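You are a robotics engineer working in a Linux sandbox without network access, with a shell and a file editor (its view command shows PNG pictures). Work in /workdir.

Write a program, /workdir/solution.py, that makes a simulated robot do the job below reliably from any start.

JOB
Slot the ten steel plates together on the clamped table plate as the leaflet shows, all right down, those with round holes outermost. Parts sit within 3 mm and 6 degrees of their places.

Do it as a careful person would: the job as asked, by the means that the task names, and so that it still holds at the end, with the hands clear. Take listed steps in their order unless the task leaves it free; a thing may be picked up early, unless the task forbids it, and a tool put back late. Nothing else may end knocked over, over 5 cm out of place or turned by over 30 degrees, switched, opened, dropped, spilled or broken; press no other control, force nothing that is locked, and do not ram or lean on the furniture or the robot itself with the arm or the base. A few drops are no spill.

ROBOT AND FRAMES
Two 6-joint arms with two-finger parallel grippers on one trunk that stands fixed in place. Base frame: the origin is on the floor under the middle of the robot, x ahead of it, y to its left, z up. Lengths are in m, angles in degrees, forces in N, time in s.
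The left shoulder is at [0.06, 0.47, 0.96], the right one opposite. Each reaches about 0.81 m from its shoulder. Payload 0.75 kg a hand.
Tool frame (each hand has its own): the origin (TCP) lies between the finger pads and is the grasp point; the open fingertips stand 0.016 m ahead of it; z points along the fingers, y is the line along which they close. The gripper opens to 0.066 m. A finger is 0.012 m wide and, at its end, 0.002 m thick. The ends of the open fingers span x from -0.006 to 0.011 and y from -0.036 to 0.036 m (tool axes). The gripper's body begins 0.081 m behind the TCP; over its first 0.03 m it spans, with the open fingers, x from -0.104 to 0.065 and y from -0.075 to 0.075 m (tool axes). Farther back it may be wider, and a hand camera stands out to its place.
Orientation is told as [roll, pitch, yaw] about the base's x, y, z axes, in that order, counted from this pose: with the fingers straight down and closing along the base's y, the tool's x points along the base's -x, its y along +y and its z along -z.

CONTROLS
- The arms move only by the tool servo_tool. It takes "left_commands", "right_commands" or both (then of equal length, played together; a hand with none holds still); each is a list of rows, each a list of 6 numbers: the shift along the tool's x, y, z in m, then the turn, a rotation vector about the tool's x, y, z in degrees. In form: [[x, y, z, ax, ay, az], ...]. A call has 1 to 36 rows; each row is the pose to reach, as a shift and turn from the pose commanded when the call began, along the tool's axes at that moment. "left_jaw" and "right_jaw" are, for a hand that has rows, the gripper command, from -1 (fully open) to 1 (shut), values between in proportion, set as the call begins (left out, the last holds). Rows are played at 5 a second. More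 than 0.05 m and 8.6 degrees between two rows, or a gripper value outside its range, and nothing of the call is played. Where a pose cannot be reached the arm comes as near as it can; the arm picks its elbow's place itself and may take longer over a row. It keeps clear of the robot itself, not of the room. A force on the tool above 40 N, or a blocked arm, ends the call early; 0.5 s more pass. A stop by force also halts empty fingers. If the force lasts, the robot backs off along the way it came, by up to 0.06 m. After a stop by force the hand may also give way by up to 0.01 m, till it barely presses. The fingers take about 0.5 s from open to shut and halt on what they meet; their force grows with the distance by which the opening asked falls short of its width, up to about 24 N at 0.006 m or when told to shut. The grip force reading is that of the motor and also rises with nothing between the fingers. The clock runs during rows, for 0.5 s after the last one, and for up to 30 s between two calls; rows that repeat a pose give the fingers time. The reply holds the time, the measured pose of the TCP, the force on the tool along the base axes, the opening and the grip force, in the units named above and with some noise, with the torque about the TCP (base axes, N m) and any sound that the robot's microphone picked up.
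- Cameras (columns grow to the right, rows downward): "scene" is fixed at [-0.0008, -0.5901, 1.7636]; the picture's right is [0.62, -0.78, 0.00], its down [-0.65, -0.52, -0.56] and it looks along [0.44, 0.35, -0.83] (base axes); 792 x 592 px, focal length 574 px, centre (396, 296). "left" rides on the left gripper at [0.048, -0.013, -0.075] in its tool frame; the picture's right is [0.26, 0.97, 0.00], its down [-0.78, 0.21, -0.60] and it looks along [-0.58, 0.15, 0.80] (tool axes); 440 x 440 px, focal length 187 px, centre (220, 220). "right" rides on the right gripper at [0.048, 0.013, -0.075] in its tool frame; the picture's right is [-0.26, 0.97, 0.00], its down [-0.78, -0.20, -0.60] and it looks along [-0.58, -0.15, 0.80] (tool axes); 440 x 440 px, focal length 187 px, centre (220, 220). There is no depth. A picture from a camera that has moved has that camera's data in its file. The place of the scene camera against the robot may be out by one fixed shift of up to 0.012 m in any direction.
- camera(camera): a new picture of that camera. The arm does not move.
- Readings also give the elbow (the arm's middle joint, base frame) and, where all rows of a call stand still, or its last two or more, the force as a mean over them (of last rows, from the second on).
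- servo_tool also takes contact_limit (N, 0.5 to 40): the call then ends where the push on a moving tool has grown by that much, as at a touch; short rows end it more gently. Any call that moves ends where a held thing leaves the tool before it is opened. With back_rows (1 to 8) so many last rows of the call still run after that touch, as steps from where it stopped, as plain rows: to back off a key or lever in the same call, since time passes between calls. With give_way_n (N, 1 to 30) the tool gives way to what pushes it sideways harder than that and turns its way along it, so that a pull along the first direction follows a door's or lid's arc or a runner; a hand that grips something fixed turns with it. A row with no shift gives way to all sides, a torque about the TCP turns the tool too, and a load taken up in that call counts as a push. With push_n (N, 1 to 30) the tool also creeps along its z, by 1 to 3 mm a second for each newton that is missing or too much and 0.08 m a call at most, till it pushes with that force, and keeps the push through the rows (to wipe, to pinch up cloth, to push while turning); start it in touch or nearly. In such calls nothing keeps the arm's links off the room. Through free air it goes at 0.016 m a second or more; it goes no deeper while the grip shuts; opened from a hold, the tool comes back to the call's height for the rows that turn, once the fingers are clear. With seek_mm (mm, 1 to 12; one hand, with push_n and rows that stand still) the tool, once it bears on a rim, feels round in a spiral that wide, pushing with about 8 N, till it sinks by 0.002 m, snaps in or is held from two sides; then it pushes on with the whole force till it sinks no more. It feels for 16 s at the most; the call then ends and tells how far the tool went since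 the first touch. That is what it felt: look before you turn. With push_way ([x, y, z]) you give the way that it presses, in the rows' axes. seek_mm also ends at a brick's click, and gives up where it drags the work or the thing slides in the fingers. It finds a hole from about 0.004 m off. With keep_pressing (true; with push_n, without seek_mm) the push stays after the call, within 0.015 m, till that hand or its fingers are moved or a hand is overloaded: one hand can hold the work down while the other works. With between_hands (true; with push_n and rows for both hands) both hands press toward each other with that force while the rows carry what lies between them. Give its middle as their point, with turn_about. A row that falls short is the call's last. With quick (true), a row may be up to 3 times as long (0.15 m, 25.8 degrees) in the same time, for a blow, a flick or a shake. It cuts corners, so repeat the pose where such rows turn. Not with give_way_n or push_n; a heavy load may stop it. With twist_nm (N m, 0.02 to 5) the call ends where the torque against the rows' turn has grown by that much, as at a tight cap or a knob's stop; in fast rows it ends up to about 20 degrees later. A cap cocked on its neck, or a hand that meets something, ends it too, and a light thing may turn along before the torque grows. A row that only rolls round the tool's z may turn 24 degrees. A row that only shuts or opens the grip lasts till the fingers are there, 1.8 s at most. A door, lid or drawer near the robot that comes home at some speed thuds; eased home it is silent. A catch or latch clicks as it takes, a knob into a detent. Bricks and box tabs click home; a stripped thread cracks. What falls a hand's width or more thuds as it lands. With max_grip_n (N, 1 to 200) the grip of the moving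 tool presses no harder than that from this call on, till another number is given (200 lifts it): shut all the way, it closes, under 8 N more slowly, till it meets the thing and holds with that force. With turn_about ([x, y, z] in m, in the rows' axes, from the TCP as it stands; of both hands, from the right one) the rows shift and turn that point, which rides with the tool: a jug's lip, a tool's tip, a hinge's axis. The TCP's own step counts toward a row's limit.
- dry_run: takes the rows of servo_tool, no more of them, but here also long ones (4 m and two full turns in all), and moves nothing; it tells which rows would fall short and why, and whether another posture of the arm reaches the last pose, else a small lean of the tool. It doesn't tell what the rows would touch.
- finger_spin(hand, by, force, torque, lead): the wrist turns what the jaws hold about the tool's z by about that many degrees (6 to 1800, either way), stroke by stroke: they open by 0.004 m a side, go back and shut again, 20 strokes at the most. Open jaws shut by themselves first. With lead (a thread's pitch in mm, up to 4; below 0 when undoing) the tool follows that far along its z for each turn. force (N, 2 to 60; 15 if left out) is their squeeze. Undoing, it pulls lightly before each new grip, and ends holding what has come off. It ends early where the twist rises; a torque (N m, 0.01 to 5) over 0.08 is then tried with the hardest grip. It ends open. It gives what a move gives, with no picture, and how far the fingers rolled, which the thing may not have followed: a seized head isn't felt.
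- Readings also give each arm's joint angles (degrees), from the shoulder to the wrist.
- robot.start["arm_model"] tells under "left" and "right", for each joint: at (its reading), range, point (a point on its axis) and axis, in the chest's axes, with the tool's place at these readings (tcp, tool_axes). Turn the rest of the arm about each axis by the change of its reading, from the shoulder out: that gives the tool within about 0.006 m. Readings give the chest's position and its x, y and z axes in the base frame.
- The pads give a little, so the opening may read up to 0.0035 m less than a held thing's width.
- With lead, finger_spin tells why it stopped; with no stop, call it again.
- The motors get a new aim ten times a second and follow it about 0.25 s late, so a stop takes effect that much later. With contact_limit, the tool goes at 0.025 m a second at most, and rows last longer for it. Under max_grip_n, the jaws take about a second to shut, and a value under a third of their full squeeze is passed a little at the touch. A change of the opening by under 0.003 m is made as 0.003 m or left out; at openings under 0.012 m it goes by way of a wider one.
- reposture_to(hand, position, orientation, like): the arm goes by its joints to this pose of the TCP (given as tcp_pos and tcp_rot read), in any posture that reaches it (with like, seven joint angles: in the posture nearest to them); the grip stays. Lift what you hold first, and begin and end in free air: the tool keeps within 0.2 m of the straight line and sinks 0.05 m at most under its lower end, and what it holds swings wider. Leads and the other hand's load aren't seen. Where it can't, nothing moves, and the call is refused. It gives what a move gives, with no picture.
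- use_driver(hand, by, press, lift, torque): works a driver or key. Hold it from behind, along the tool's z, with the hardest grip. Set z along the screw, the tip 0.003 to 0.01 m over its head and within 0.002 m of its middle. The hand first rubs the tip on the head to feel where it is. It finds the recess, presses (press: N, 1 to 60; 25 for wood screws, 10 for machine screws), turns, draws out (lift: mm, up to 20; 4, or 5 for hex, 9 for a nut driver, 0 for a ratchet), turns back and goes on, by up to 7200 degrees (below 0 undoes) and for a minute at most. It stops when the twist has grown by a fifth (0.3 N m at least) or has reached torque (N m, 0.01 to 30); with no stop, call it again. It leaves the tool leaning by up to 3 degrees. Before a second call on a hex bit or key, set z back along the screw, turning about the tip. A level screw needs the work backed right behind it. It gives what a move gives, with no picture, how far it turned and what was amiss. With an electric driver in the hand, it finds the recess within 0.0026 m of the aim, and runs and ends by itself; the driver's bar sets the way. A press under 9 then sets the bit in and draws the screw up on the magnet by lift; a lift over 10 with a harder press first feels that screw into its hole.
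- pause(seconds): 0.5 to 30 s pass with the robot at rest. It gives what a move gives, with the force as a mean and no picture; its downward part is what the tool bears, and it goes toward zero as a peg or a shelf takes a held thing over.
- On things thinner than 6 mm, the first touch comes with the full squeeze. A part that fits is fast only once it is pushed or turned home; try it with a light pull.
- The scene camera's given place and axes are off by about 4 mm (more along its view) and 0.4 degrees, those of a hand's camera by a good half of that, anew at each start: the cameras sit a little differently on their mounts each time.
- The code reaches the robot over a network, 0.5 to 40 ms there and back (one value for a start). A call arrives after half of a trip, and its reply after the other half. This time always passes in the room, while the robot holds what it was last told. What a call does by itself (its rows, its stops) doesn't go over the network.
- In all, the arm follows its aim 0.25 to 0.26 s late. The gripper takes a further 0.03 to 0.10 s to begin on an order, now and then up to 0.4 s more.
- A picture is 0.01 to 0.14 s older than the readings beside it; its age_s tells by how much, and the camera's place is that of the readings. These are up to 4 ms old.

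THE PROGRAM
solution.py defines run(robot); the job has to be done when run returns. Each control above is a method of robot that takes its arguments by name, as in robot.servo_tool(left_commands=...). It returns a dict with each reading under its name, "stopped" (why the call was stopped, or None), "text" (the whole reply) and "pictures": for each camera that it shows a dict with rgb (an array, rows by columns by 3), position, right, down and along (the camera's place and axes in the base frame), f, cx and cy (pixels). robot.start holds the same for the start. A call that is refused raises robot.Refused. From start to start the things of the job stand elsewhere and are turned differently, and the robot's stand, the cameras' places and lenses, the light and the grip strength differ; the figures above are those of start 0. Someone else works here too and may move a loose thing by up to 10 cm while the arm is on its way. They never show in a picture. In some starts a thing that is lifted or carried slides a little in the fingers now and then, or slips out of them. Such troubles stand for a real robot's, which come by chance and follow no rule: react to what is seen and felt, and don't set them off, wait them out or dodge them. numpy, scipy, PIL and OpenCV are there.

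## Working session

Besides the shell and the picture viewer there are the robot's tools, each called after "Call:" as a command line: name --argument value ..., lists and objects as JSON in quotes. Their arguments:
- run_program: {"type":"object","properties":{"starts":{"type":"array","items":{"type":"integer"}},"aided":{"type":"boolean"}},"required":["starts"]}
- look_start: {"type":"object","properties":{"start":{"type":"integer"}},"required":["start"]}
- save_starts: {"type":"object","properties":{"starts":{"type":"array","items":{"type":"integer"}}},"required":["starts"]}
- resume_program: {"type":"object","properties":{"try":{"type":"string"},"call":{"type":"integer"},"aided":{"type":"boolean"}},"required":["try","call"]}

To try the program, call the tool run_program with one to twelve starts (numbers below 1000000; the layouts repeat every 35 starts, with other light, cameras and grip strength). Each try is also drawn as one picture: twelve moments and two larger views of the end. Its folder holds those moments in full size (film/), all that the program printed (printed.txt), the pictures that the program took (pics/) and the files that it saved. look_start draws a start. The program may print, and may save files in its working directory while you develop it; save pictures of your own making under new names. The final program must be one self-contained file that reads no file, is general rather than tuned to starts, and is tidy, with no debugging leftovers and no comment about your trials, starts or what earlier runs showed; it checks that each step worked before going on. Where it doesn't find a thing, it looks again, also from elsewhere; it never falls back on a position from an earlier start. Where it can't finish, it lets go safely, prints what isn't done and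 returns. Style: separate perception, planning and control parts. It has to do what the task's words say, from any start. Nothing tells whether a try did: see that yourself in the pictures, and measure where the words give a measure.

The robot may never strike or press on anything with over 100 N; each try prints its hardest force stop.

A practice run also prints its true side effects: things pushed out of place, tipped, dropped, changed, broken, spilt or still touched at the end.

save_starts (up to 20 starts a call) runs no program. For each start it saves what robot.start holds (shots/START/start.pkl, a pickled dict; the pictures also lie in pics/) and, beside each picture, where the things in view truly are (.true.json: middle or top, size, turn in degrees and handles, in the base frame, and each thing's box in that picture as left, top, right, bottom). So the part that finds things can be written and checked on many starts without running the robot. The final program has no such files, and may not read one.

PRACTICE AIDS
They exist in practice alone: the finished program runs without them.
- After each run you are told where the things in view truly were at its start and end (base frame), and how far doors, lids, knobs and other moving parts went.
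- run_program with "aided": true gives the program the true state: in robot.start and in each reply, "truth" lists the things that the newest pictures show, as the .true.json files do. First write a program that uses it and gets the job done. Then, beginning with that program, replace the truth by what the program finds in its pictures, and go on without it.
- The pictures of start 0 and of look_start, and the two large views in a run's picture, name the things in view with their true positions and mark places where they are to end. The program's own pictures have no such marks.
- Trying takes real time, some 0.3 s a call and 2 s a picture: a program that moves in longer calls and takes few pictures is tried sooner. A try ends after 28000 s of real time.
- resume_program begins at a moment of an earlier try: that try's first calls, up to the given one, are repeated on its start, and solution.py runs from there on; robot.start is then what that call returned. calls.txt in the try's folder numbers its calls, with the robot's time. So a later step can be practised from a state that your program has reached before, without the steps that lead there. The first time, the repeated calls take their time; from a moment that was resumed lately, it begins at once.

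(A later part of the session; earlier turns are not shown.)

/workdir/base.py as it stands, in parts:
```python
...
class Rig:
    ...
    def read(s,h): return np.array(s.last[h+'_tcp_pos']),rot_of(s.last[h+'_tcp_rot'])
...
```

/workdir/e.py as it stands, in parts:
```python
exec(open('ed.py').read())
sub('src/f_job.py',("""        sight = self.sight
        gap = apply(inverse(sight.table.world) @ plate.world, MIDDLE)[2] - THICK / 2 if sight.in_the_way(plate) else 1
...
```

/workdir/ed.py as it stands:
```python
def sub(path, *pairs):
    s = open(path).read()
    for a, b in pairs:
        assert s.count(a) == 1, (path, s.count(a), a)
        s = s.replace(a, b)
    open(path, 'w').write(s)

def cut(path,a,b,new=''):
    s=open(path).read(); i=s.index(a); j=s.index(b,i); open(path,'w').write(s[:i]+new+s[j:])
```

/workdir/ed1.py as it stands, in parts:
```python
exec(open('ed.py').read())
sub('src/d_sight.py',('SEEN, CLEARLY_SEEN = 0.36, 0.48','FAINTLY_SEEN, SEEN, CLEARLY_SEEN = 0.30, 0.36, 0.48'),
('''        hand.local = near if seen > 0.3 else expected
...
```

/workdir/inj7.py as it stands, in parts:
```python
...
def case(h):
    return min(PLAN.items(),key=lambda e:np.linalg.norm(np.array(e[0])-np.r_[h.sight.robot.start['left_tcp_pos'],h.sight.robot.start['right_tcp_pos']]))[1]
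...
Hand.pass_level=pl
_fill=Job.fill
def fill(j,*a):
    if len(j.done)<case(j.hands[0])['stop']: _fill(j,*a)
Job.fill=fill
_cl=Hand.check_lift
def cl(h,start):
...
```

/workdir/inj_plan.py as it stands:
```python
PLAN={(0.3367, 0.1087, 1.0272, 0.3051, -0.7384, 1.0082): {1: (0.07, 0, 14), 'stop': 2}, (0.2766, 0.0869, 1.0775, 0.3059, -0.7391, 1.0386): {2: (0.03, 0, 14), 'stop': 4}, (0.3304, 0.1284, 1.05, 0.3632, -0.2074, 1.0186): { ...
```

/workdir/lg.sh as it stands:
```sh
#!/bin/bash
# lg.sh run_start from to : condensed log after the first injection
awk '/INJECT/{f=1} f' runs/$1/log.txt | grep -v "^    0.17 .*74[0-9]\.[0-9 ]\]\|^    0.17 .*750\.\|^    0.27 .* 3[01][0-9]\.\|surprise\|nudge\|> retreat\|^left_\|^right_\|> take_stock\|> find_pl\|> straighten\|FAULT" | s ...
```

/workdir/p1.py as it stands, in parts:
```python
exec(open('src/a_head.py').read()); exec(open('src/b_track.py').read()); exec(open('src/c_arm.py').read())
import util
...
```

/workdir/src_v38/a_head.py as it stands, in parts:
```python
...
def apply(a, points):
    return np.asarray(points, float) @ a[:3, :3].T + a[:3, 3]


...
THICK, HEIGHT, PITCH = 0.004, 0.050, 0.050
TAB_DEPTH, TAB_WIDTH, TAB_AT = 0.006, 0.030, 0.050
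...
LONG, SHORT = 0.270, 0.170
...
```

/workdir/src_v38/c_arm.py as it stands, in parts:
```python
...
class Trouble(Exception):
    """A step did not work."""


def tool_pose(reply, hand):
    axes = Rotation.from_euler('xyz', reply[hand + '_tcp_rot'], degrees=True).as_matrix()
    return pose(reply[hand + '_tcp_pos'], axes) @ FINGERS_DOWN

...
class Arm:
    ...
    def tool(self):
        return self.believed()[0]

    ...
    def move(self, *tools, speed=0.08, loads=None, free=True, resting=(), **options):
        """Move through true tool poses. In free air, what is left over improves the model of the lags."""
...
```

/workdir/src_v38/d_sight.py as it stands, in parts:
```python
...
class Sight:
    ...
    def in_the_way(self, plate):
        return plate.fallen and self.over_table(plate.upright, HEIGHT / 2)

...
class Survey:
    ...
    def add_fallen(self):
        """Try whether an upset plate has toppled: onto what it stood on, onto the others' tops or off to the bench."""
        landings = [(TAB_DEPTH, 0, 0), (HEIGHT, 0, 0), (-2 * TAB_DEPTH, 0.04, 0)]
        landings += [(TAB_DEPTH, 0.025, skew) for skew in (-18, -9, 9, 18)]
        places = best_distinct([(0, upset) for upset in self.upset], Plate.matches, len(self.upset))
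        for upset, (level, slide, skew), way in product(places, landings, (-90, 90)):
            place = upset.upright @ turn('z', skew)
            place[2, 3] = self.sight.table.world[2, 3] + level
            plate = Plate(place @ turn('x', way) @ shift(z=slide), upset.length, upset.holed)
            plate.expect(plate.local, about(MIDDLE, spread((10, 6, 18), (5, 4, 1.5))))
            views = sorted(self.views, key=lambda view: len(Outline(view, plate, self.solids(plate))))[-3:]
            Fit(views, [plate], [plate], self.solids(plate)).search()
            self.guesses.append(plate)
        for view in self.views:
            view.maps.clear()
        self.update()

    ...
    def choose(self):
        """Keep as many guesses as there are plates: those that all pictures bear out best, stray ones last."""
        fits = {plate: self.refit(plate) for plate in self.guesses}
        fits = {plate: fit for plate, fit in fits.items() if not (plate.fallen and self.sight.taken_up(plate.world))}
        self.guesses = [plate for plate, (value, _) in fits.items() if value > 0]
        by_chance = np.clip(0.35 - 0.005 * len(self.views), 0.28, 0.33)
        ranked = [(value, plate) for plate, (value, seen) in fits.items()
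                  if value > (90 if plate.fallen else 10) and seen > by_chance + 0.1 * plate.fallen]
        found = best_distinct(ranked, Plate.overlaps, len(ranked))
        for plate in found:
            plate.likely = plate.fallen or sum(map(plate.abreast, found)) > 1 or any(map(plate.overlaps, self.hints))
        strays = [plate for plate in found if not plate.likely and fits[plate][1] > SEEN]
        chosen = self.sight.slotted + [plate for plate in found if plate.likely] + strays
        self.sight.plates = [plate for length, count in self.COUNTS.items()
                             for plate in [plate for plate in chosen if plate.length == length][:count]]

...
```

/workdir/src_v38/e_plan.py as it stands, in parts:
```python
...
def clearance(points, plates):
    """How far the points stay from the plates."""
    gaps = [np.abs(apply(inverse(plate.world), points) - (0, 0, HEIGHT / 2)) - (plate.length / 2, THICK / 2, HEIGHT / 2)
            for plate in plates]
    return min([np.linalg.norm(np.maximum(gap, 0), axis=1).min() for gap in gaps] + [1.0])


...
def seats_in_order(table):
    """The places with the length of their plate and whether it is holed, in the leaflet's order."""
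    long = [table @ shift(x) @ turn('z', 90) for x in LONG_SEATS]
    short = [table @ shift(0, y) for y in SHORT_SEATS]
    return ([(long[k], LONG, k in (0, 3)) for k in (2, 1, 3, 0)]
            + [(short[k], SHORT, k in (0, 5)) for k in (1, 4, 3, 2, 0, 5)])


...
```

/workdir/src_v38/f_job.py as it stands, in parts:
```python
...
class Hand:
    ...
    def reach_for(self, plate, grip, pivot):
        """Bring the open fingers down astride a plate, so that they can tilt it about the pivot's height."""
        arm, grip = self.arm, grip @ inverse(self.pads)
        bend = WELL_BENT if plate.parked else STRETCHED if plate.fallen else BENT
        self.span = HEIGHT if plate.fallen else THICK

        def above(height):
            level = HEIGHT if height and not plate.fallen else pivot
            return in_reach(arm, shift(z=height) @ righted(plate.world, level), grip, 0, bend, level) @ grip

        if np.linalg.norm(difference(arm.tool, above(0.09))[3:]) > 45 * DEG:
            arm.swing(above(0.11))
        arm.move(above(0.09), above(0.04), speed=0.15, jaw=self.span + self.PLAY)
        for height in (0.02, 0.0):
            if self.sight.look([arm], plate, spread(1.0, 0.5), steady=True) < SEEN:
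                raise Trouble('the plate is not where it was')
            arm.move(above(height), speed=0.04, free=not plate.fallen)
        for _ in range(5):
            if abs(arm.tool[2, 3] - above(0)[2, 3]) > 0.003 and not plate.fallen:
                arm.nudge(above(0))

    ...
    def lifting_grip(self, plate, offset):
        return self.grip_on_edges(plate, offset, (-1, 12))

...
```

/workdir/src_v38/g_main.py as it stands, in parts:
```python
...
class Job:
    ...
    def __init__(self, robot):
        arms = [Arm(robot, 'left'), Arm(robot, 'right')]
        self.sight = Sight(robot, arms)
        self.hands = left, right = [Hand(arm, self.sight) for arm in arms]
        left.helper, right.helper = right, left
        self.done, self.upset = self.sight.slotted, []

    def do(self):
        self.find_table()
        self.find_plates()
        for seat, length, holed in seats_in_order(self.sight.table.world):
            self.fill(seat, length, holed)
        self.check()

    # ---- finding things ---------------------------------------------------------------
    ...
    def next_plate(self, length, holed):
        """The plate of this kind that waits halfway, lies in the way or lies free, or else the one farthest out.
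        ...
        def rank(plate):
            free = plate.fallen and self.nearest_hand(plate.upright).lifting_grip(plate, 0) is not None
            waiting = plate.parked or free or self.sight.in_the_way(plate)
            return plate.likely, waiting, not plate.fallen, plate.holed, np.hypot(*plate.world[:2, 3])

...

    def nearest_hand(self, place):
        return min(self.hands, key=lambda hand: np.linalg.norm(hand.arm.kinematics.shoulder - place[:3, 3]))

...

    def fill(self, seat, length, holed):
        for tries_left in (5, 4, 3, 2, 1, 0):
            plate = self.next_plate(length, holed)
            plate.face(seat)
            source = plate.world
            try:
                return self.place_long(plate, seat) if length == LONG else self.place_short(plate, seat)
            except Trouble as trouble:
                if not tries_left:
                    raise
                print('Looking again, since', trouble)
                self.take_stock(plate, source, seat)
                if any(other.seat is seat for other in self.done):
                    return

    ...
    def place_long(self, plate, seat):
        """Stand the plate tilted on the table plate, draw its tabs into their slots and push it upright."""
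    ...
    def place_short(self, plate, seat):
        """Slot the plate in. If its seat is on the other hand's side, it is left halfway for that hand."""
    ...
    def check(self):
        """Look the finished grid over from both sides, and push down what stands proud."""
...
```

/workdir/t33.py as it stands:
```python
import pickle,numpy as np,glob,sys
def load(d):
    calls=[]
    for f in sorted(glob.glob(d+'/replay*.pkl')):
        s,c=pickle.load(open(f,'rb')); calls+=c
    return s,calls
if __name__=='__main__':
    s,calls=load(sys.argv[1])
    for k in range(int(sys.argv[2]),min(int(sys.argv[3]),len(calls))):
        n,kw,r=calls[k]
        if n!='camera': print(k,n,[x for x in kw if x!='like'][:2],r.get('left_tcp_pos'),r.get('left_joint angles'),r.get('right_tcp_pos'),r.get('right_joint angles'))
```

View /workdir/runs/043_start25/film.png

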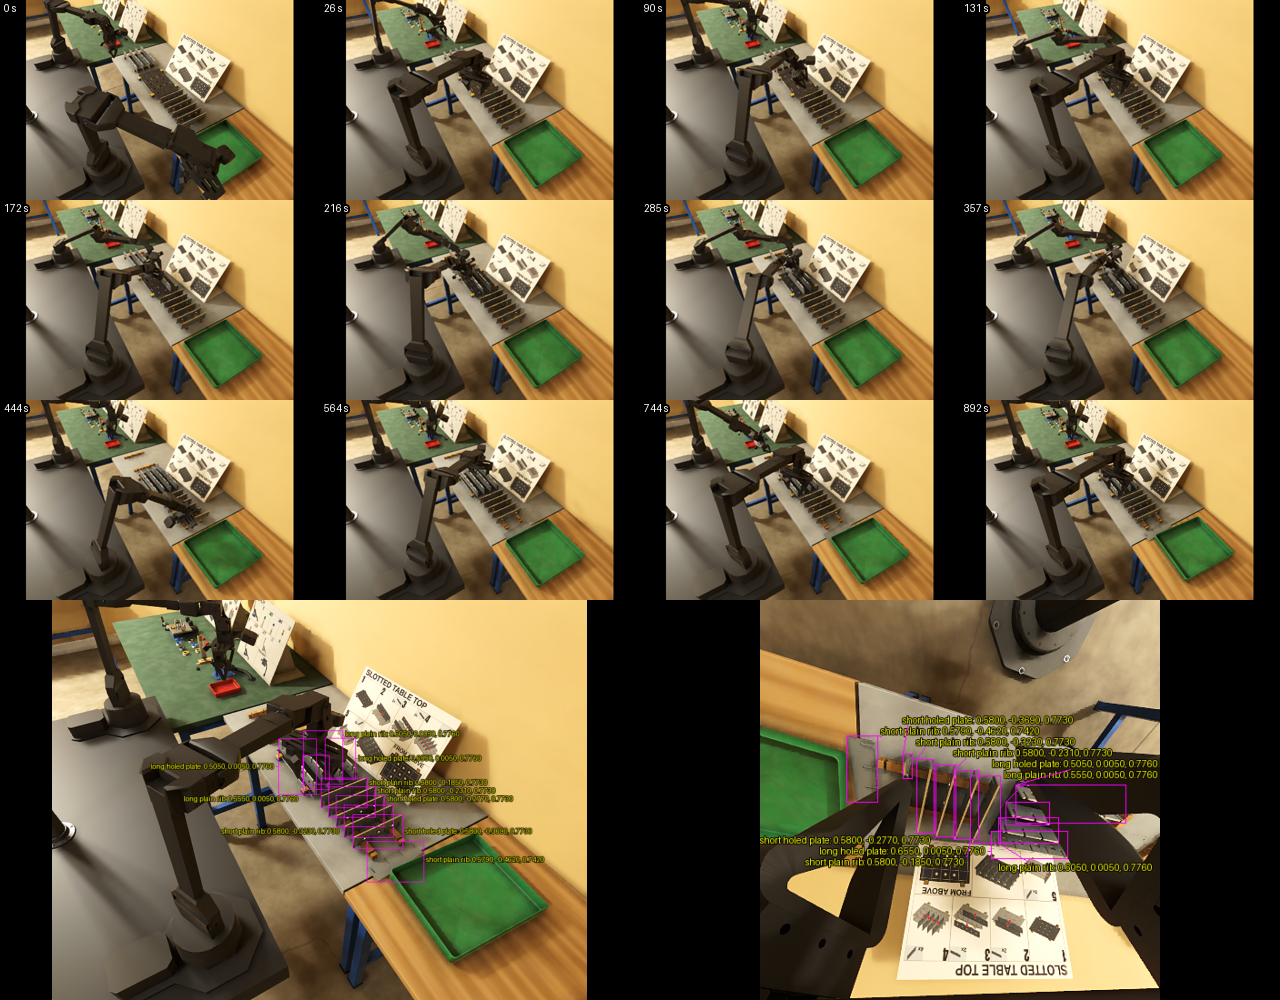

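```bash
cd /workdir && ./lg.sh 043_start5 1 150 | grep -n "" | sed -n '1,150p' | cut -c1-140 | grep -v "^[0-9]*:      plate moved"
```

```text
1:INJECT drop [0.66 0.08 0.79] 14.346738743660486
2:PRINT Looking again, since injected drop
3:> let_go c122
4:   go r [-0.5  1.4 -0.5 -0.1  0.3  0. ] q [ 48.  50.  54. -38.  46.  58.] F [-0.3, -0.1, -5.2] w 0.0659
5:   go l [-0.5 -0.6  3.4 -0.  -0.3  0.2] q [ 27.  59.  32.  24.  60. 104.] F [6.1, -2.5, -3.6] w 0.0129
6:SURVEY False table [ 3.1 -0.9 -7.1  0.   0.   0.2]
7:SURVEY True table [ 3.1 -0.9 -7.1  0.   0.   0.2]
8:    0.27 True  [657.2  79.5 759.9] yaw 90.4 holes 0.47 [0.63 0.54 0.67 0.64 0.56 0.13 0.1  0.  ]
9:=== plate [0.66 0.08 0.75] to [0.66 0.   0.75] call 160
10:> haul c160
11:> reach_for c160
12:   go l [-0.2 -2.  -0.4  0.1 -0.   0.1] q [ 25.  66.  29.   5.  75. 113.] F [-18.1, 8.2, 1.7] w 0.0655
14:   go l [-0.7  0.3 -0.7  0.4  0.5  0.4] q [ 25.  67.  30.   5.  72. 112.] F [-7.2, 2.9, 2.8] w 0.0655
16:   go l [-1.2 -0.6 -3.2 -0.2  0.6  0.6] q [ 25.  68.  33.   6.  67. 111.] F [13.0, -8.0, 6.6] w 0.0654
17:> close_on c166
18:#47 c168 GLANCE [ 0.3 -0.7 -0.1 -0.   0.1 -0.4] sup 0.44
19:   go l [-0.4 -0.2 -1.5  0.1  0.4  0. ] q [ 10.  46.  69.  -1.  56. 103.] F [16.4, -3.6, -6.8] w 0.0479
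20:   go l [-0.8  0.8  0.2  0.3  0.1  0.1] q [ 8. 48. 72.  5. 52. 98.] F [2.4, -2.7, 1.9] w 0.0479
21:> let_go c170
22:> withdraw c171
23:   go l [-1.  -0.2 -3.6  0.1  0.1 -0. ] q [ 7. 44. 71.  5. 56. 98.] F [5.0, -0.8, -5.5] w 0.0629
25:> pick_up c178
26:> reach_for c178
27:   go l [ 1.2 -1.1  6.4 -0.  -0.7 -0. ] q [ 22.  64.  30.  -5.  85. -61.] F [2.6, -1.9, 4.1] w 0.0657
29:   go l [-0.2  1.7 -2.6  0.1  0.3  0.4] q [ 22.  64.  37.  -4.  78. -62.] F [21.3, -8.2, -3.6] w 0.0657
31:   go l [-2.1  2.5 -1.6  0.4  0.7  0.3] q [ 22.  65.  37.  -4.  76. -62.] F [-11.0, 4.4, 3.3] w 0.0657
32:> close_on c184
33:#51 c186 GLANCE [ 0.7 -0.4  0.4 -0.4 -0.1  0.2] sup 0.67
34:> carry c186
35:   go l [ 0.   2.3 -4.  -0.1 -0.4 -0.1] q [ 21.  65.  32.  -3.  83. -63.] F [6.1, -2.5, -7.8] w 0.0488
36:   go l [ 4.5 -0.3 22.4 -0.7 -1.9  0.1] q [ 22.  63.  23.  -3.  92. -63.] F [-14.4, 6.3, -5.7] w 0.0488
37:   go l [-1.   0.3 -3.7  0.2  0.6 -0.1] q [ 22.  64.  26.  -4.  89. -63.] F [0.1, -1.0, -3.2] w 0.0488
38:   go l [ 2.9 -0.1  9.8 -0.1 -1.   0. ] q [ 22.  64.  25.  -4.  90. -63.] F [1.8, -2.1, -4.3] w 0.0488
39:   go l [ 1.8  2.5  3.9 -0.1 -0.1  0.6] q [ 21.  64.  23.  -5.  90. -89.] F [-16.1, 5.8, -3.4] w 0.0488
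40:   go l [-0.5  0.7 -1.7  0.2  0.3 -0. ] q [ 22.  64.  23.  -5. 100. -89.] F [5.7, -3.2, -2.6] w 0.0488
41:   go l [ 3.4 -0.9 17.  -0.6 -1.8  0.2] q [ 22.  64.  19.  -4. 112. -89.] F [-11.1, 4.9, -4.0] w 0.0488
42:   go l [-1.2 -0.1 -3.2  0.1 -0.2 -0.2] q [ 22.  65.  22.  -5. 121. -90.] F [-0.1, -0.2, -3.8] w 0.0488
43:   STOPPED call 195 time_s: 456.4
44:PRINT Looking again, since the left arm was stopped: stopped in row 4 (left hand): the force on the tool passed its limit at 40 N (the re
45:> put_back c195
46:> lay_back c195
47:   go l [-0.4  0.3 -6.2  0.4  0.5 -0. ] q [ 22.  64.  36.  -5.  78. -62.] F [-17.1, 6.6, -1.2] w 0.0488
48:   go l [ 0.4  0.4 -1.   0.5  0.6  0.2] q [ 22.  67.  35.  -5.  77. -62.] F [-16.4, 5.3, 7.1] w 0.0486
49:> let_go c197
50:> withdraw c198
51:   go l [-0.4  1.2 -6.8  0.   0.8  0.2] q [ 22.  65.  32.  -4.  83. -62.] F [1.2, 0.4, -4.5] w 0.0627
52:   go l [ 2.3 -0.5 -4.3 -0.   0.5 -0.2] q [ 22.  59.  27.  -6.  91. -62.] F [-1.6, 0.4, -5.3] w 0.0627
53:SURVEY True table [ 3.1 -0.9 -7.1  0.   0.   0.2]
54:    0.27 True  [643.9 275.  762.9] yaw -83.1 holes 0.49 [0.6  0.59 0.64 0.59 0.47 0.   0.   0.  ]
55:SURVEY True table [ 3.1 -0.9 -7.1  0.   0.   0.2]
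56:    0.27 True  [643.9 275.  762.9] yaw -83.1 holes 0.49 [0.6  0.59 0.64 0.59 0.47 0.   0.   0.  ]
57:> reach_for c231
58:   go l [ 1.4  1.1 -0.1  0.2 -0.1  0.3] q [ 27.  61.  36.  28.  68. 107.] F [-17.9, 8.3, 1.4] w 0.0205
60:   go l [ 0.4  1.  -2.1  0.2  0.3  0. ] q [ 26.  63.  37.  29.  67. 106.] F [-17.9, 7.8, 1.2] w 0.0205
62:   go l [-0.2  0.5  1.6  0.   0.3  0.3] q [ 26.  64.  38.  29.  65. 106.] F [-9.6, 4.6, 2.4] w 0.0205
63:> stand_up c238
64:   go l [-1.1  1.  -1.2  0.1  0.4  0.1] q [ 27.  64.  38.  26.  61. 105.] F [2.7, -0.8, 0.8] w 0.0135
66:> withdraw c241
67:   go l [-1.2 -0.2 -0.4  0.1 -0.2 -0.1] q [ 27.  61.  38.  25.  65. 107.] F [0.1, 0.5, -6.0] w 0.0175
68:   go l [ 0.5  0.1  2.  -0.2 -0.3 -0.2] q [ 27.  58.  31.  24.  72. 110.] F [-2.3, 0.9, -5.5] w 0.0175
69:=== plate [0.65 0.27 0.76] to [0.66 0.   0.75] call 248
70:> pick_up c248
71:> reach_for c248
72:   go l [-1.2  0.5  2.5  0.1  0.2  0. ] q [ 21.  61.  38.  -3.  78. -63.] F [3.6, -0.9, 1.8] w 0.0657
74:   go l [-1.4  0.8  0.6  0.  -0.   0.2] q [ 22.  63.  37.  -3.  78. -62.] F [-18.1, 7.1, 2.1] w 0.0657
76:   go l [-0.4  0.5  0.3  0.1  0.2  0.3] q [ 22.  67.  34.  -3.  78. -62.] F [-18.7, 8.0, 1.7] w 0.0657
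77:> close_on c254
78:#69 c256 GLANCE [ 0.5 -0.1 -0.  -0.1 -0.   0.1] sup 0.69
79:> carry c256
80:   go l [ 3.6 -0.5 10.1 -0.3 -1.2  0.3] q [ 21.  66.  28.  -3.  85. -63.] F [-10.0, 4.0, -6.2] w 0.0498
81:   go l [-0.4 -0.1 -0.5 -0.1 -0.2 -0.1] q [ 21.  65.  25.  -2.  90. -63.] F [-2.9, 1.0, -7.9] w 0.0498
82:   go l [ 0.5 -0.5  2.6 -0.2 -0.  -0. ] q [ 21.  65.  24.  -3.  91. -63.] F [-3.6, 1.5, -7.8] w 0.0498
83:   go l [ 0.5 -0.5  4.1 -0.  -0.2  0. ] q [ 21.  65.  24.  -3.  91. -63.] F [-15.1, 7.1, -4.1] w 0.0498
84:   go l [ 0.1 -0.2  2.6 -0.  -0.2 -0. ] q [ 22.  65.  23.  -3.  91. -89.] F [-8.9, 3.1, -3.5] w 0.0498
85:   go l [ -4.7   0.7 -11.8   0.4   1.3  -0.1] q [ 22.  65.  25.  -3. 100. -89.] F [16.6, -6.8, -4.6] w 0.0498
86:   go l [ 1.6 -1.4  8.7 -0.3 -1.2  0. ] q [ 22.  64.  23.  -3. 111. -89.] F [7.6, -3.1, -4.7] w 0.0498
87:   go l [ -5.9   1.6 -14.5   0.5   1.7  -0. ] q [ 22.  65.  25.  -3. 120. -89.] F [20.5, -8.3, -7.0] w 0.0498
88:   go l [-1.1 -0.2 -0.8 -0.  -0.1  0.1] q [ 34.  25.  66.  -3.  88. -50.] F [13.6, -8.0, -0.6] w 0.0498
89:> offer c265
90:#70 c266 GLANCE [ 0.1 -0.  -0.1 -0.5  0.  -0.1] sup 0.72
91:> turn_over c266
92:   go l [ 0.7  1.  -0.  -0.1 -0.2  0.1] q [ 34.  25.  66.  -4.  88. -50.] F [-11.1, 8.2, -8.1] w 0.0498
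93:   go l [-1.8 -0.6  0.9 -0.1 -0.   0.7] q [  62.   45.   74. -107.   66. -147.] F [-5.1, 11.8, -1.3] w 0.0498
94:   go l [ 0.2  0.1  0.  -0.1 -0.5  0.2] q [  62.   53.   73. -111.   68. -139.] F [-5.7, 10.1, 1.8] w 0.0498
96:   go l [ 1.   0.6 -1.5 -0.3 -0.3  0.3] q [  63.   53.   73. -110.   66. -140.] F [5.4, -10.3, -11.3] w 0.0498
98:   go l [ 1.2  0.6  2.7  0.1 -0.3 -0.1] q [  63.   52.   74. -110.   66. -140.] F [5.2, -10.5, -11.0] w 0.0498
100:> reach_for c277
101:   go r [-0.   2.1 -1.7  0.  -0.4  0.1] q [ 38.  48.  36.  25.  75. 125.] F [-16.5, -11.2, -4.6] w 0.0198
103:   go r [ 0.3 -1.2 -1.  -0.3 -0.1  0. ] q [ 38.  49.  37.  25.  74. 126.] F [-4.6, -3.9, 1.0] w 0.0198
105:   go r [ 0.  -2.4 -8.4 -0.3  0.5 -0.2] q [ 37.  49.  42.  26.  69. 124.] F [6.7, 6.2, 3.0] w 0.0198
106:> close_on c285
107:> take_over c286
108:   go r [ 0.4  0.2 -2.6  0.   0.2 -0.4] q [ 38.  49.  42.  26.  70. 124.] F [14.8, 9.8, 6.8] w 0.004
109:   go l [-0.4 -0.8  2.4 -0.5 -0.1 -0.1] q [  63.   51.   74. -110.   66. -139.] F [3.7, -8.2, -4.7] w 0.0659
110:   go l [ 0.9  2.2 -3.2 -0.3  0.1 -0.1] q [  70.   46.   86. -108.   73. -135.] F [3.8, -9.1, -6.2] w 0.0657
111:#76 c291 GLANCE [ 0.  -0.4  0.   0.  -0.   0. ] sup 0.59
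112:> carry c291
113:   go r [ 1.5 -0.9  3.9  0.1 -0.8 -0.2] q [ 28.  58.  37.  23.  54. 104.] F [2.2, 1.5, 0.4] w 0.004
115:> set_down c295
116:   go r [ 1.9  1.5  5.6  0.6 -0.7 -0.2] q [ 27.  66.  31.  26.  54. 103.] F [-0.1, 0.5, 0.5] w 0.004
118:   go r [ 6.1  1.3 13.2  1.1 -1.5 -0.5] q [24. 66. 37. 43. 51. 89.] F [9.2, 4.0, 2.5] w 0.004
119:> creep c299
120:   go r [ 5.8  3.1 19.1  1.4 -1.7 -0.1] q [25. 63. 42. 46. 47. 84.] F [15.5, 5.6, 10.1] w 0.004
122:> shift_grip c310
123:> let_go c310
124:> stand_up c311
125:   go r [ -3.   -1.9 -10.6   1.5  -1.3   0.1] q [27. 62. 48. 37. 36. 90.] F [5.1, 0.8, -2.2] w 0.0129
127:PRINT Looking again, since a long plate got away from the fingers
128:   go l [-1.7  0.8 -2.6  0.1  0.3  0. ] q [ 48.  47.  59. -41.  43.  59.] F [0.3, -0.3, -5.5] w 0.0657
129:   go r [-5.6 -1.5  4.8  1.8 -2.9 -0.1] q [27. 51. 52. 34. 38. 93.] F [6.3, 2.7, -4.4] w 0.0129
130:SURVEY False table [ 3.1 -0.9 -7.1  0.   0.   0.2]
131:SURVEY True table [ 3.1 -0.9 -7.1  0.   0.   0.2]
132:    0.27 True  [602.7   2.2 752.3] yaw 89.9 holes 0.25 [0.73 0.56 0.01 0.   0.7  0.73 0.49 0.  ]
133:=== plate [0.61 0.   0.75] to [0.66 0.   0.75] call 351
134:PRINT Looking again, since a fallen plate is hemmed in or out of reach
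135:SURVEY False table [ 3.1 -0.9 -7.1  0.   0.   0.2]
136:    0.27 False  [655.2 -64.5 745. ] yaw 97.2 holes 0.13 [0.3  0.45 0.   0.   0.26 0.28 0.32 0.26]
137:    0.17 False  [ 577.6 -412.1  752. ] yaw 179.6 holes 0.13 [0.   0.   0.   0.   0.37 0.46 0.3  0.41]
138:SURVEY True table [ 3.1 -0.9 -7.1  0.   0.   0.2]
139:    0.27 True  [601.2   2.8 754.7] yaw 90.6 holes 0.26 [0.55 0.22 0.27 0.   0.57 0.48 0.36 0.  ]
140:    0.17 False  [ 577.5 -412.2  751.9] yaw 179.6 holes 0.14 [0.   0.   0.   0.   0.37 0.45 0.3  0.42]
141:=== plate [0.6  0.   0.75] to [0.66 0.   0.75] call 383
142:PRINT Looking again, since a fallen plate is hemmed in or out of reach
143:SURVEY True table [ 3.1 -0.9 -7.1  0.   0.   0.2]
144:    0.27 True  [600.6   2.3 755.8] yaw -89.4 holes 0.23 [0.51 0.28 0.25 0.   0.53 0.26 0.44 0.  ]
145:SURVEY True table [ 3.1 -0.9 -7.1  0.   0.   0.2]
146:    0.27 True  [600.6   2.3 755.8] yaw -89.4 holes 0.23 [0.51 0.28 0.25 0.   0.53 0.26 0.44 0.  ]
147:=== plate [0.6  0.   0.75] to [0.66 0.   0.75] call 415
148:PRINT Giving up, since a fallen plate is hemmed in or out of reach
149:PRINT Not done: 8 plates are not slotted in, and 0 are not right down.
150:real time 1528
```

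```bash
cd /workdir && ./lg.sh 043_start10 1 40; cp solution.py /tmp/sol043.py; (OMP_NUM_THREADS=1 timeout 1500 python3 t39.py runs/043_start10 /tmp/sol043.py > /tmp/rp_10.txt 2>&1 &); grep -n "INJECT" -A12 runs/043_start10/log.txt | grep "#" | cut -c1-60
```

```text
INJECT drop [0.51 0.01 0.77] 14.28071679029193
PRINT Looking again, since injected drop
> let_go c205
   go l [-0.7  0.2 -1.6 -0.   0.1 -0.1] q [ 42.  40.  70.  22.  41. 110.] F [-2.0, 1.5, -4.8] w 0.0129
SURVEY False table [  3.2   2.7 -14.8   0.    0.   -0.1]
SURVEY False table [  3.2   2.7 -14.8   0.    0.   -0.1]
#63 c240 DROPPED VIEW 
SURVEY False table [  3.2   2.7 -14.8   0.    0.   -0.1]
SURVEY False table [  3.2   2.7 -14.8   0.    0.   -0.1]
#69 c254 DROPPED VIEW 
SURVEY False table [  3.2   2.7 -14.8   0.    0.   -0.1]
SURVEY False table [  3.2   2.7 -14.8   0.    0.   -0.1]
SURVEY False table [  3.2   2.7 -14.8   0.    0.   -0.1]
SURVEY False table [  3.2   2.7 -14.8   0.    0.   -0.1]
#87 c298 DROPPED VIEW 
SURVEY False table [  3.2   2.7 -14.8   0.    0.   -0.1]
SURVEY False table [  3.2   2.7 -14.8   0.    0.   -0.1]
#93 c312 DROPPED VIEW 
SURVEY False table [  3.2   2.7 -14.8   0.    0.   -0.1]
SURVEY False table [  3.2   2.7 -14.8   0.    0.   -0.1]
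PRINT Giving up, since the next plate is not found
PRINT Not done: 7 plates are not slotted in, and 0 are not right down.
real time 1867
243-#52 c214  l surprise [ 0.1 -2.   1.2 -0.1  0.5  0.1] sup
246-#53 c218  l surprise [ 0.7 -0.9  0.3  0.1 -0.  -0.2] sup
247-#54 c220  l surprise [ 0.5  0.7  0.  -0.1  0.1 -0.1] sup
248-#55 c222  l surprise [ 0.1 -0.   0.2 -0.1 -0.   0.1] sup
```

View /workdir/runs/043_start10/film.png

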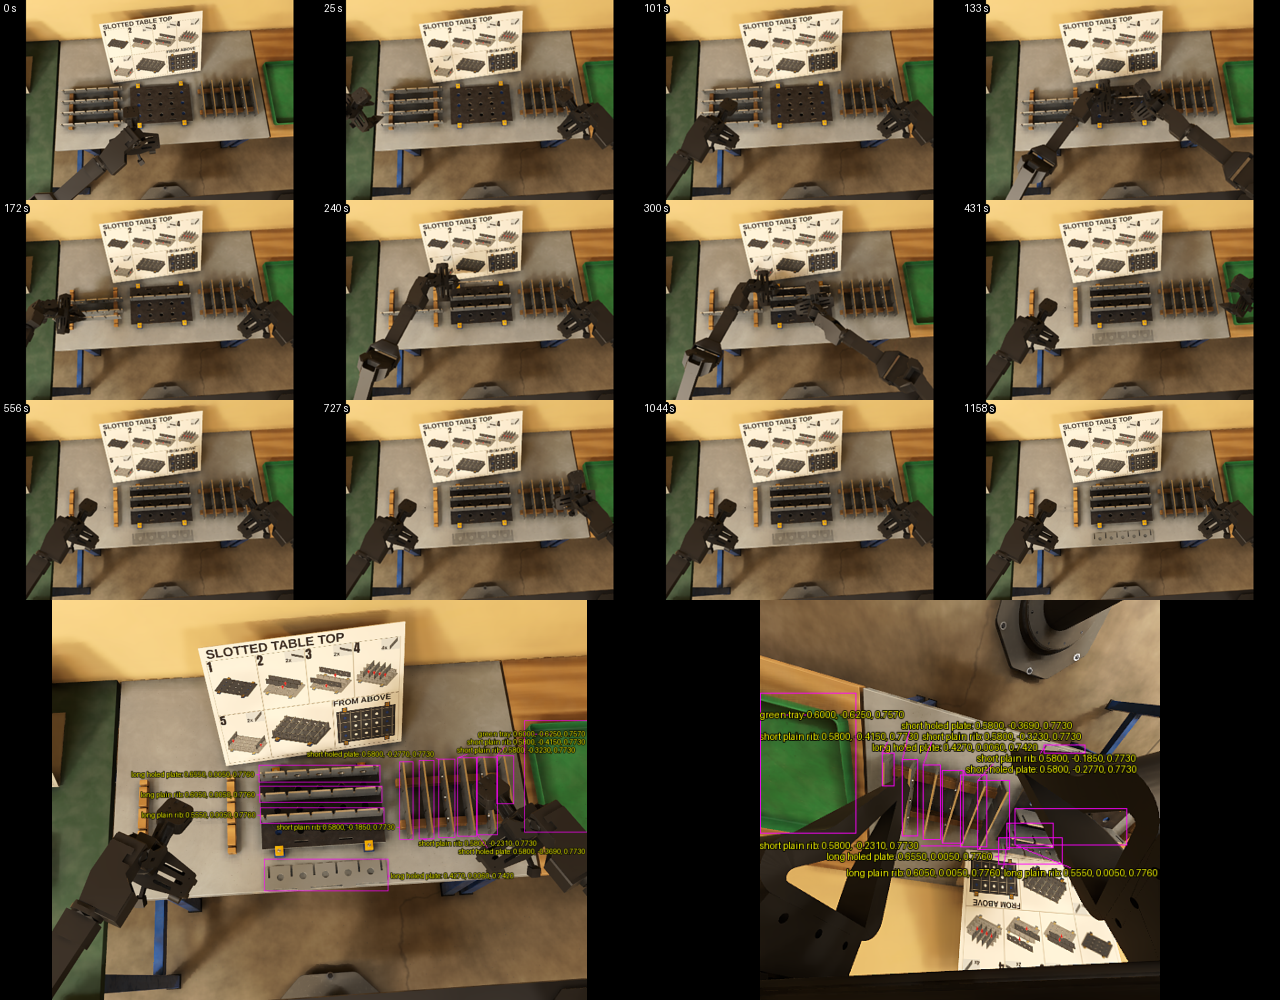

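```bash
cd /workdir && python3 - <<'EOF'
import cv2,glob,numpy as np
fs=[f for n in range(53,75) for f in glob.glob('runs/043_start10/f%03d_*.jpg'%n)]
ims=[]
for f in fs:
    im=cv2.resize(cv2.imread(f),(300,300),interpolation=cv2.INTER_AREA); cv2.putText(im,f.split('/')[-1],(4,14),0,0.5,(0,255,255)); ims.append(im)
while len(ims)%5: ims.append(ims[0]*0)
cv2.imwrite('v/m.jpg',np.vstack([np.hstack(ims[k:k+5]) for k in range(0,len(ims),5)]))
EOF
```

```text
(no output)
```

View /workdir/v/m.jpg

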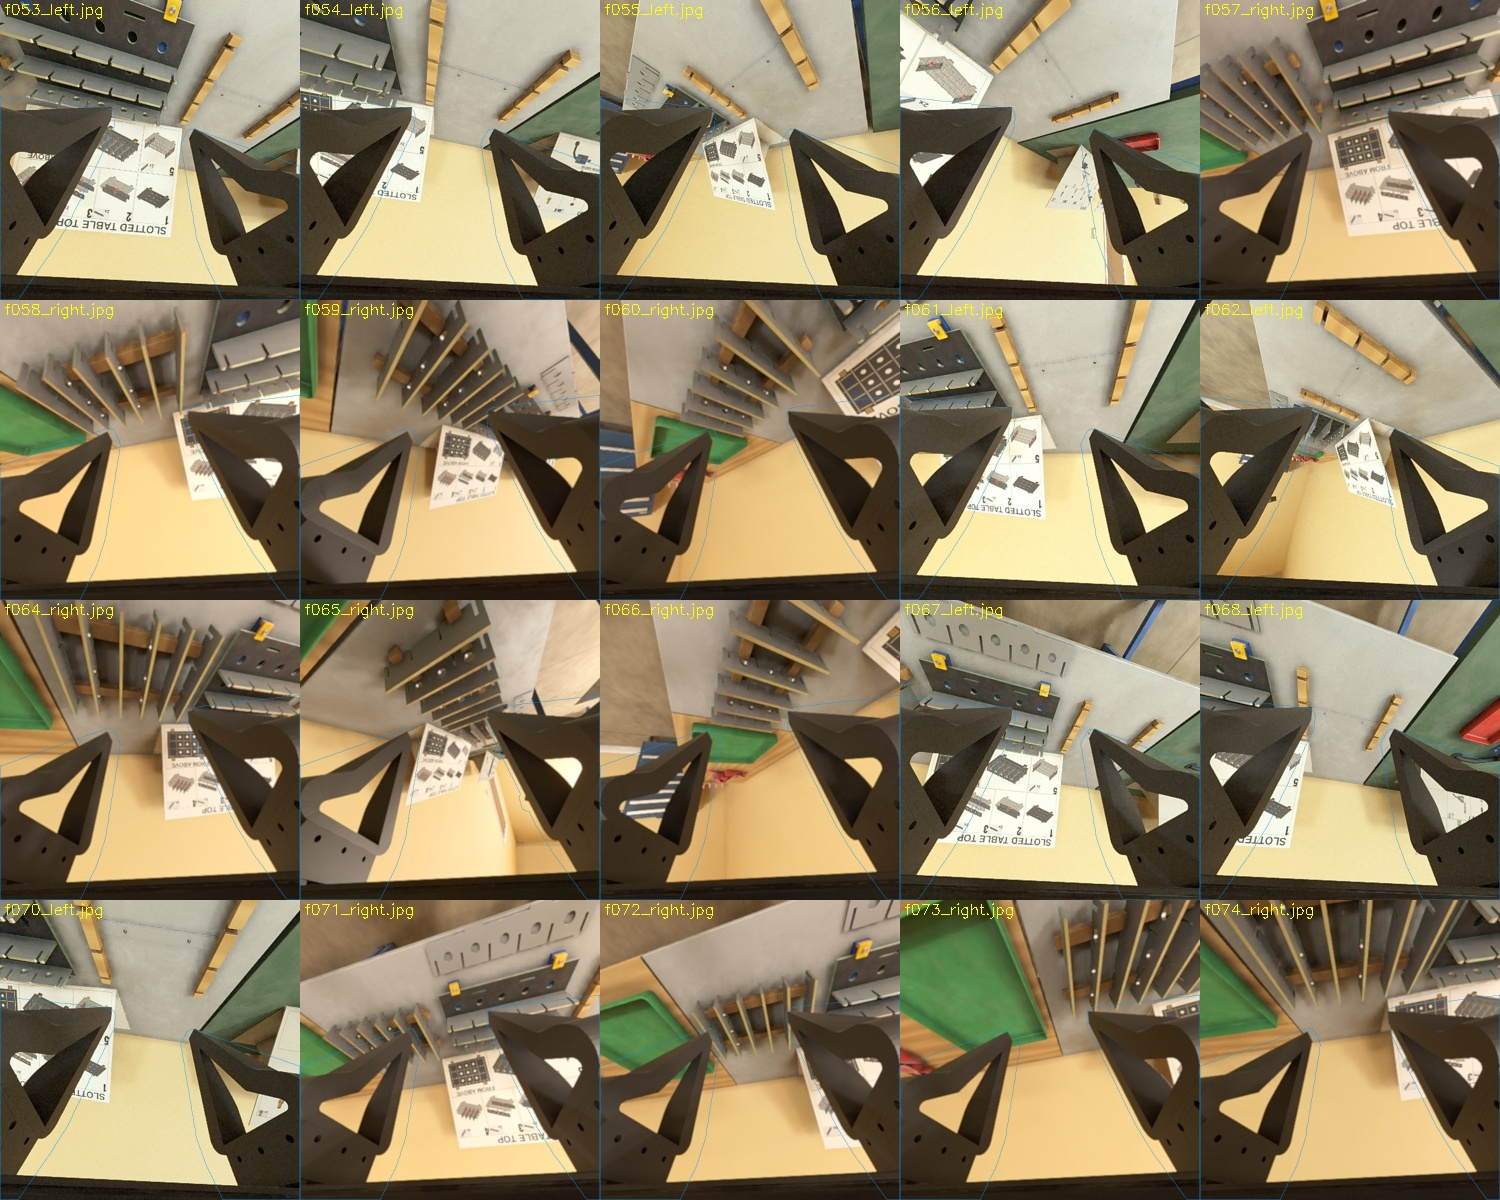

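```bash
cd /workdir && python3 - <<'EOF'
exec(open('ed.py').read())
sub('src/d_sight.py',("""        landings = [(TAB_DEPTH, 0, 0), (HEIGHT, 0, 0), (-2 * TAB_DEPTH, 0.04, 0)]
""","""        landings = [(TAB_DEPTH, 0, 0), (HEIGHT, 0, 0), (-2 * TAB_DEPTH, 0.04, 0), (-2 * TAB_DEPTH, -0.1, 0)]
"""))
sub('src/c_arm.py',('''    """A step did not work."""
''','''    """A step did not work."""


class DeadEnd(Trouble):
    """A step did not work, and trying it again would only do harm."""
'''))
sub('src/f_job.py',("""            arm.move(above(height), speed=0.04, free=not plate.fallen)
""","""            arm.move(above(height), speed=0.04, free=not plate.fallen)
            if plate.fallen and arm.tool[2, 3] > above(height)[2, 3] + 0.02:
                raise DeadEnd('something bars the way to a fallen plate')
"""))
sub('src/g_main.py',
("""        for seat, length, holed in seats_in_order(self.sight.table.world):
            self.fill(seat, length, holed)
        self.check()
""","""        self.seats = seats_in_order(self.sight.table.world)
        while self.open_seats:
            self.fill_next()
        self.check()

    @property
    def open_seats(self):
        return [seat for seat in self.seats if not any(plate.seat is seat[0] for plate in self.done)]
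"""),
("""        self.done, self.upset = self.sight.slotted, []
""","""        self.seats, self.done, self.upset = [], self.sight.slotted, []
"""),
("""            free = plate.fallen and self.nearest_hand(plate.upright).lifting_grip(plate, 0) is not None
            waiting = plate.parked or free or self.sight.in_the_way(plate)
""","""            waiting = plate.parked or (plate.fallen and self.lies_free(plate)) or self.sight.in_the_way(plate)
"""),
("""    def nearest_hand(self, place):""","""    def next_step(self):
        \"\"\"The next plate and its seat, as in the leaflet, unless a fallen plate can only be got at after its neighbour.\"\"\"
        plate = self.next_plate(*self.open_seats[0][1:])
        if plate.fallen and not self.lies_free(plate):
            rim = apply(plate.world, plate.shape.points)
            plate = next((other for other in self.sight.loose if other.length == plate.length and not other.fallen
                          and clearance(rim, [other]) < 0.008), plate)
        seats = [seat for seat, *kind in self.open_seats if kind == [plate.length, plate.holed]]
        if not seats:
            raise Trouble('the plates that are left do not match the seats')
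        if plate.fallen and plate.length == LONG and plate.holed:
            seats.reverse()
        return plate, seats[0]

    def lies_free(self, plate):
        return self.nearest_hand(plate.upright).lifting_grip(plate, 0) is not None

    def nearest_hand(self, place):"""),
("""    def fill(self, seat, length, holed):
        for tries_left in (5, 4, 3, 2, 1, 0):
            plate = self.next_plate(length, holed)
""","""    def fill_next(self):
        for tries_left in (5, 4, 3, 2, 1, 0):
            plate, seat = self.next_step()
"""),
("""                return self.place_long(plate, seat) if length == LONG else self.place_short(plate, seat)
            except Trouble as trouble:
                if not tries_left:
""","""                return self.place_long(plate, seat) if plate.length == LONG else self.place_short(plate, seat)
            except Trouble as trouble:
                if isinstance(trouble, DeadEnd) or not tries_left:
"""))
EOF
sleep 400; ls sv; for f in runs/04[0-3]*/log.txt runs/03[3-9]*/log.txt; do awk -v f=$f '/> (pick_up|haul)/{g=1} /> close_on|PRINT/{g=0} g&&/ go /{gsub(/\[/," "); if ($5>8) print f, $0}' $f; done | cut -c1-150
```

```text
042_start19_156.pkl
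042_start1_218.pkl
042_start1_71.pkl
042_start2_71.pkl
042_start5_162.pkl
043_start10_234.pkl
043_start10_248.pkl
043_start10_266.pkl
runs/040_start2/log.txt    go r   0.6 -0.2  8.4  0.3 -0.2 -0.1] q   34.  59.  51.  10.  66. 108.] F  -6.9, -6.6, 10.3] w 0.0661
runs/041_start4/log.txt    go l   0.9 -0.5  8.1 -0.2  0.2  0.3] q   49.  62.  46.   6.  59. 147.] F  -3.1, 3.3, 10.0] w 0.0654
runs/043_start25/log.txt    go r   7.5  0.7 24.4 -0.  -2.4 -0.4] q   1. 46. 70. -1. 64.  0.] F  -20.3, 0.5, 26.4] w 0.0654
runs/043_start25/log.txt    go r   6.8 -0.6 24.7 -0.1 -2.1 -0.7] q   1. 47. 69. -2. 65.  1.] F  -19.2, -0.8, 26.5] w 0.0655
runs/043_start25/log.txt    go r   9.6 -0.3 24.3 -0.1 -2.2 -0.7] q   1. 47. 69. -2. 65.  1.] F  -1.8, 0.4, 29.4] w 0.0653
runs/043_start25/log.txt    go r   9.  -0.9 24.6 -0.1 -2.2 -0.6] q   1. 47. 69. -2. 65.  0.] F  -0.2, 0.5, 33.0] w 0.0652
runs/043_start25/log.txt    go r   9.9 -0.  24.2 -0.  -2.2 -0.7] q   1. 47. 69. -2. 65.  1.] F  0.0, 1.1, 35.3] w 0.0654
runs/034_start3/log.txt    go l   1.3 -0.2  8.7 -0.2 -0.3 -0. ] q   21.  33. 105.  -1.  38. -72.] F  -3.8, 2.5, 19.9] w 0.066
runs/034_start3/log.txt    go l   1.2  0.3  8.5 -0.2 -0.2  0.3] q   21.  32. 107.  -1.  38. -71.] F  -9.3, 5.2, 22.5] w 0.0648
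runs/036_start3/log.txt    go l   1.2 -0.9  9.   0.1 -0.2  0.1] q   24.  35. 102.  -1.  40. -65.] F  -8.1, 2.4, 22.8] w 0.0639
runs/036_start3/log.txt    go l   0.8 -0.3  8.6 -0.1  0.   0.4] q   24.  35. 102.  -1.  40. -65.] F  -9.3, 4.7, 20.7] w 0.0642
runs/036_start3/log.txt    go l   0.5  0.1  9.  -0.2 -0.2  0.2] q   24.  34. 103.  -1.  40. -65.] F  -15.0, 6.2, 22.5] w 0.0639
runs/037_start3/log.txt    go l   1.3  0.5  8.6 -0.3 -0.1  0.3] q   24.  35. 101.  -1.  41. -66.] F  -8.5, 4.9, 19.2] w 0.0645
```

```bash
cd /workdir && pkill -f t39.py; python3 - <<'EOF'
exec(open('ed.py').read())
sub('src/f_job.py',("above(height)[2, 3] + 0.02:","above(height)[2, 3] + 0.016:"))
cut('src/g_main.py','    def next_step(self):','    def lies_free(self, plate):','''    def next_step(self):
        """The next plate and its seat, as in the leaflet. Only a neighbour that hems in a fallen plate goes in early.

        A fallen long plate changes hands, so it takes the near one of the outer seats, which both hands can fill.
        """
        plate = self.next_plate(*self.open_seats[0][1:])
        if plate.fallen and not self.lies_free(plate):
            rim = apply(plate.world, plate.shape.points)
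            plate = next((other for other in self.sight.loose if other.length == plate.length and not other.fallen
                          and clearance(rim, [other]) < 0.008), plate)
        seats = [seat for seat, *kind in self.open_seats if kind == [plate.length, plate.holed]]
        if not seats:
            raise Trouble('the plates that are left do not match the seats')
        return plate, seats[-1 if plate.fallen and plate.length == LONG and plate.holed else 0]

''')
EOF
(OMP_NUM_THREADS=1 python3 t40.py sv/043_start10_234.pkl > /tmp/a.txt & OMP_NUM_THREADS=1 python3 t40.py sv/043_start10_266.pkl; wait; cat /tmp/a.txt) | grep -v "sup 0.[2]"; ./mk.sh final; awk 'length>120' solution.py
```

```text
sv/043_start10_266.pkl [array([0.56, 0.31, 0.73]), array([0.51, 0.01, 0.74]), array([0.51, 0.01, 0.77])]
time 47
          [429.5   5.8 741.8] yaw 90.3 tilt 90.1 ev 244 sup 0.39
          [577.6   7.3 754.3] yaw 90.0 tilt -94.5 ev 303 sup 0.36
          [429.5   5.8 741.8] yaw 90.3 tilt 90.1 ev 236 sup 0.38
          [577.7   7.2 754.1] yaw 90.0 tilt -94.5 ev 304 sup 0.36
          [576.4   8.1 756.2] yaw 89.0 tilt 86.3 ev 411 sup 0.45
   CHOSEN [429.5   5.8 741.8] yaw 90.3 tilt -89.6 ev 672 sup 0.61
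          [576.1   7.9 755.7] yaw 89.4 tilt -91.2 ev 279 sup 0.35
sv/043_start10_234.pkl [array([0.56, 0.31, 0.73]), array([0.51, 0.01, 0.74]), array([0.51, 0.01, 0.77])]
time 19
          [425.4   7.3 742.1] yaw 89.5 tilt 89.6 ev 40 sup 0.34
   CHOSEN [575.7   2.  756.5] yaw 90.5 tilt 88.1 ev 188 sup 0.43
          [429.    6.6 742.1] yaw 90.1 tilt -90.0 ev 136 sup 0.59
imports
```

```bash
cd /workdir && python3 - <<'EOF'
exec(open('ed.py').read())
sub('src/d_sight.py',("""        ranked = [(value, plate) for plate, (value, seen) in fits.items()
""","""        ranked = [(value * (2 * seen) ** 3 if plate.fallen else value, plate) for plate, (value, seen) in fits.items()
"""))
s=open('inj7.py').read()
s=s.replace("""_fill=Job.fill
def fill(j,*a):
    if len(j.done)<case(j.hands[0])['stop']: _fill(j,*a)
Job.fill=fill
""","""_open=Job.open_seats.fget
Job.open_seats=property(lambda j: _open(j) if len(j.done)<case(j.hands[0])['stop'] else [])
""")
open('inj7.py','w').write(s)
EOF
grep -c open_seats inj7.py; OMP_NUM_THREADS=1 python3 t40.py sv/043_start10_234.pkl | grep CHOSEN
python3 plan.py "{5:{2:(0.03,0,14),'stop':4},10:{3:(0.02,0,14),'stop':4},7:{0:1,1:1,'stop':3},22:{1:-1,'stop':4},25:{5:-1,'stop':8},27:{5:1,'stop':8},13:{0:-1,'stop':3}}" >/dev/null; ./mk.sh inj_plan.py inj7.py; cp -r src src_v39
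```

```text
2
   CHOSEN [429.    6.4 741.9] yaw 90.3 tilt -89.9 ev 146 sup 0.62
imports
```

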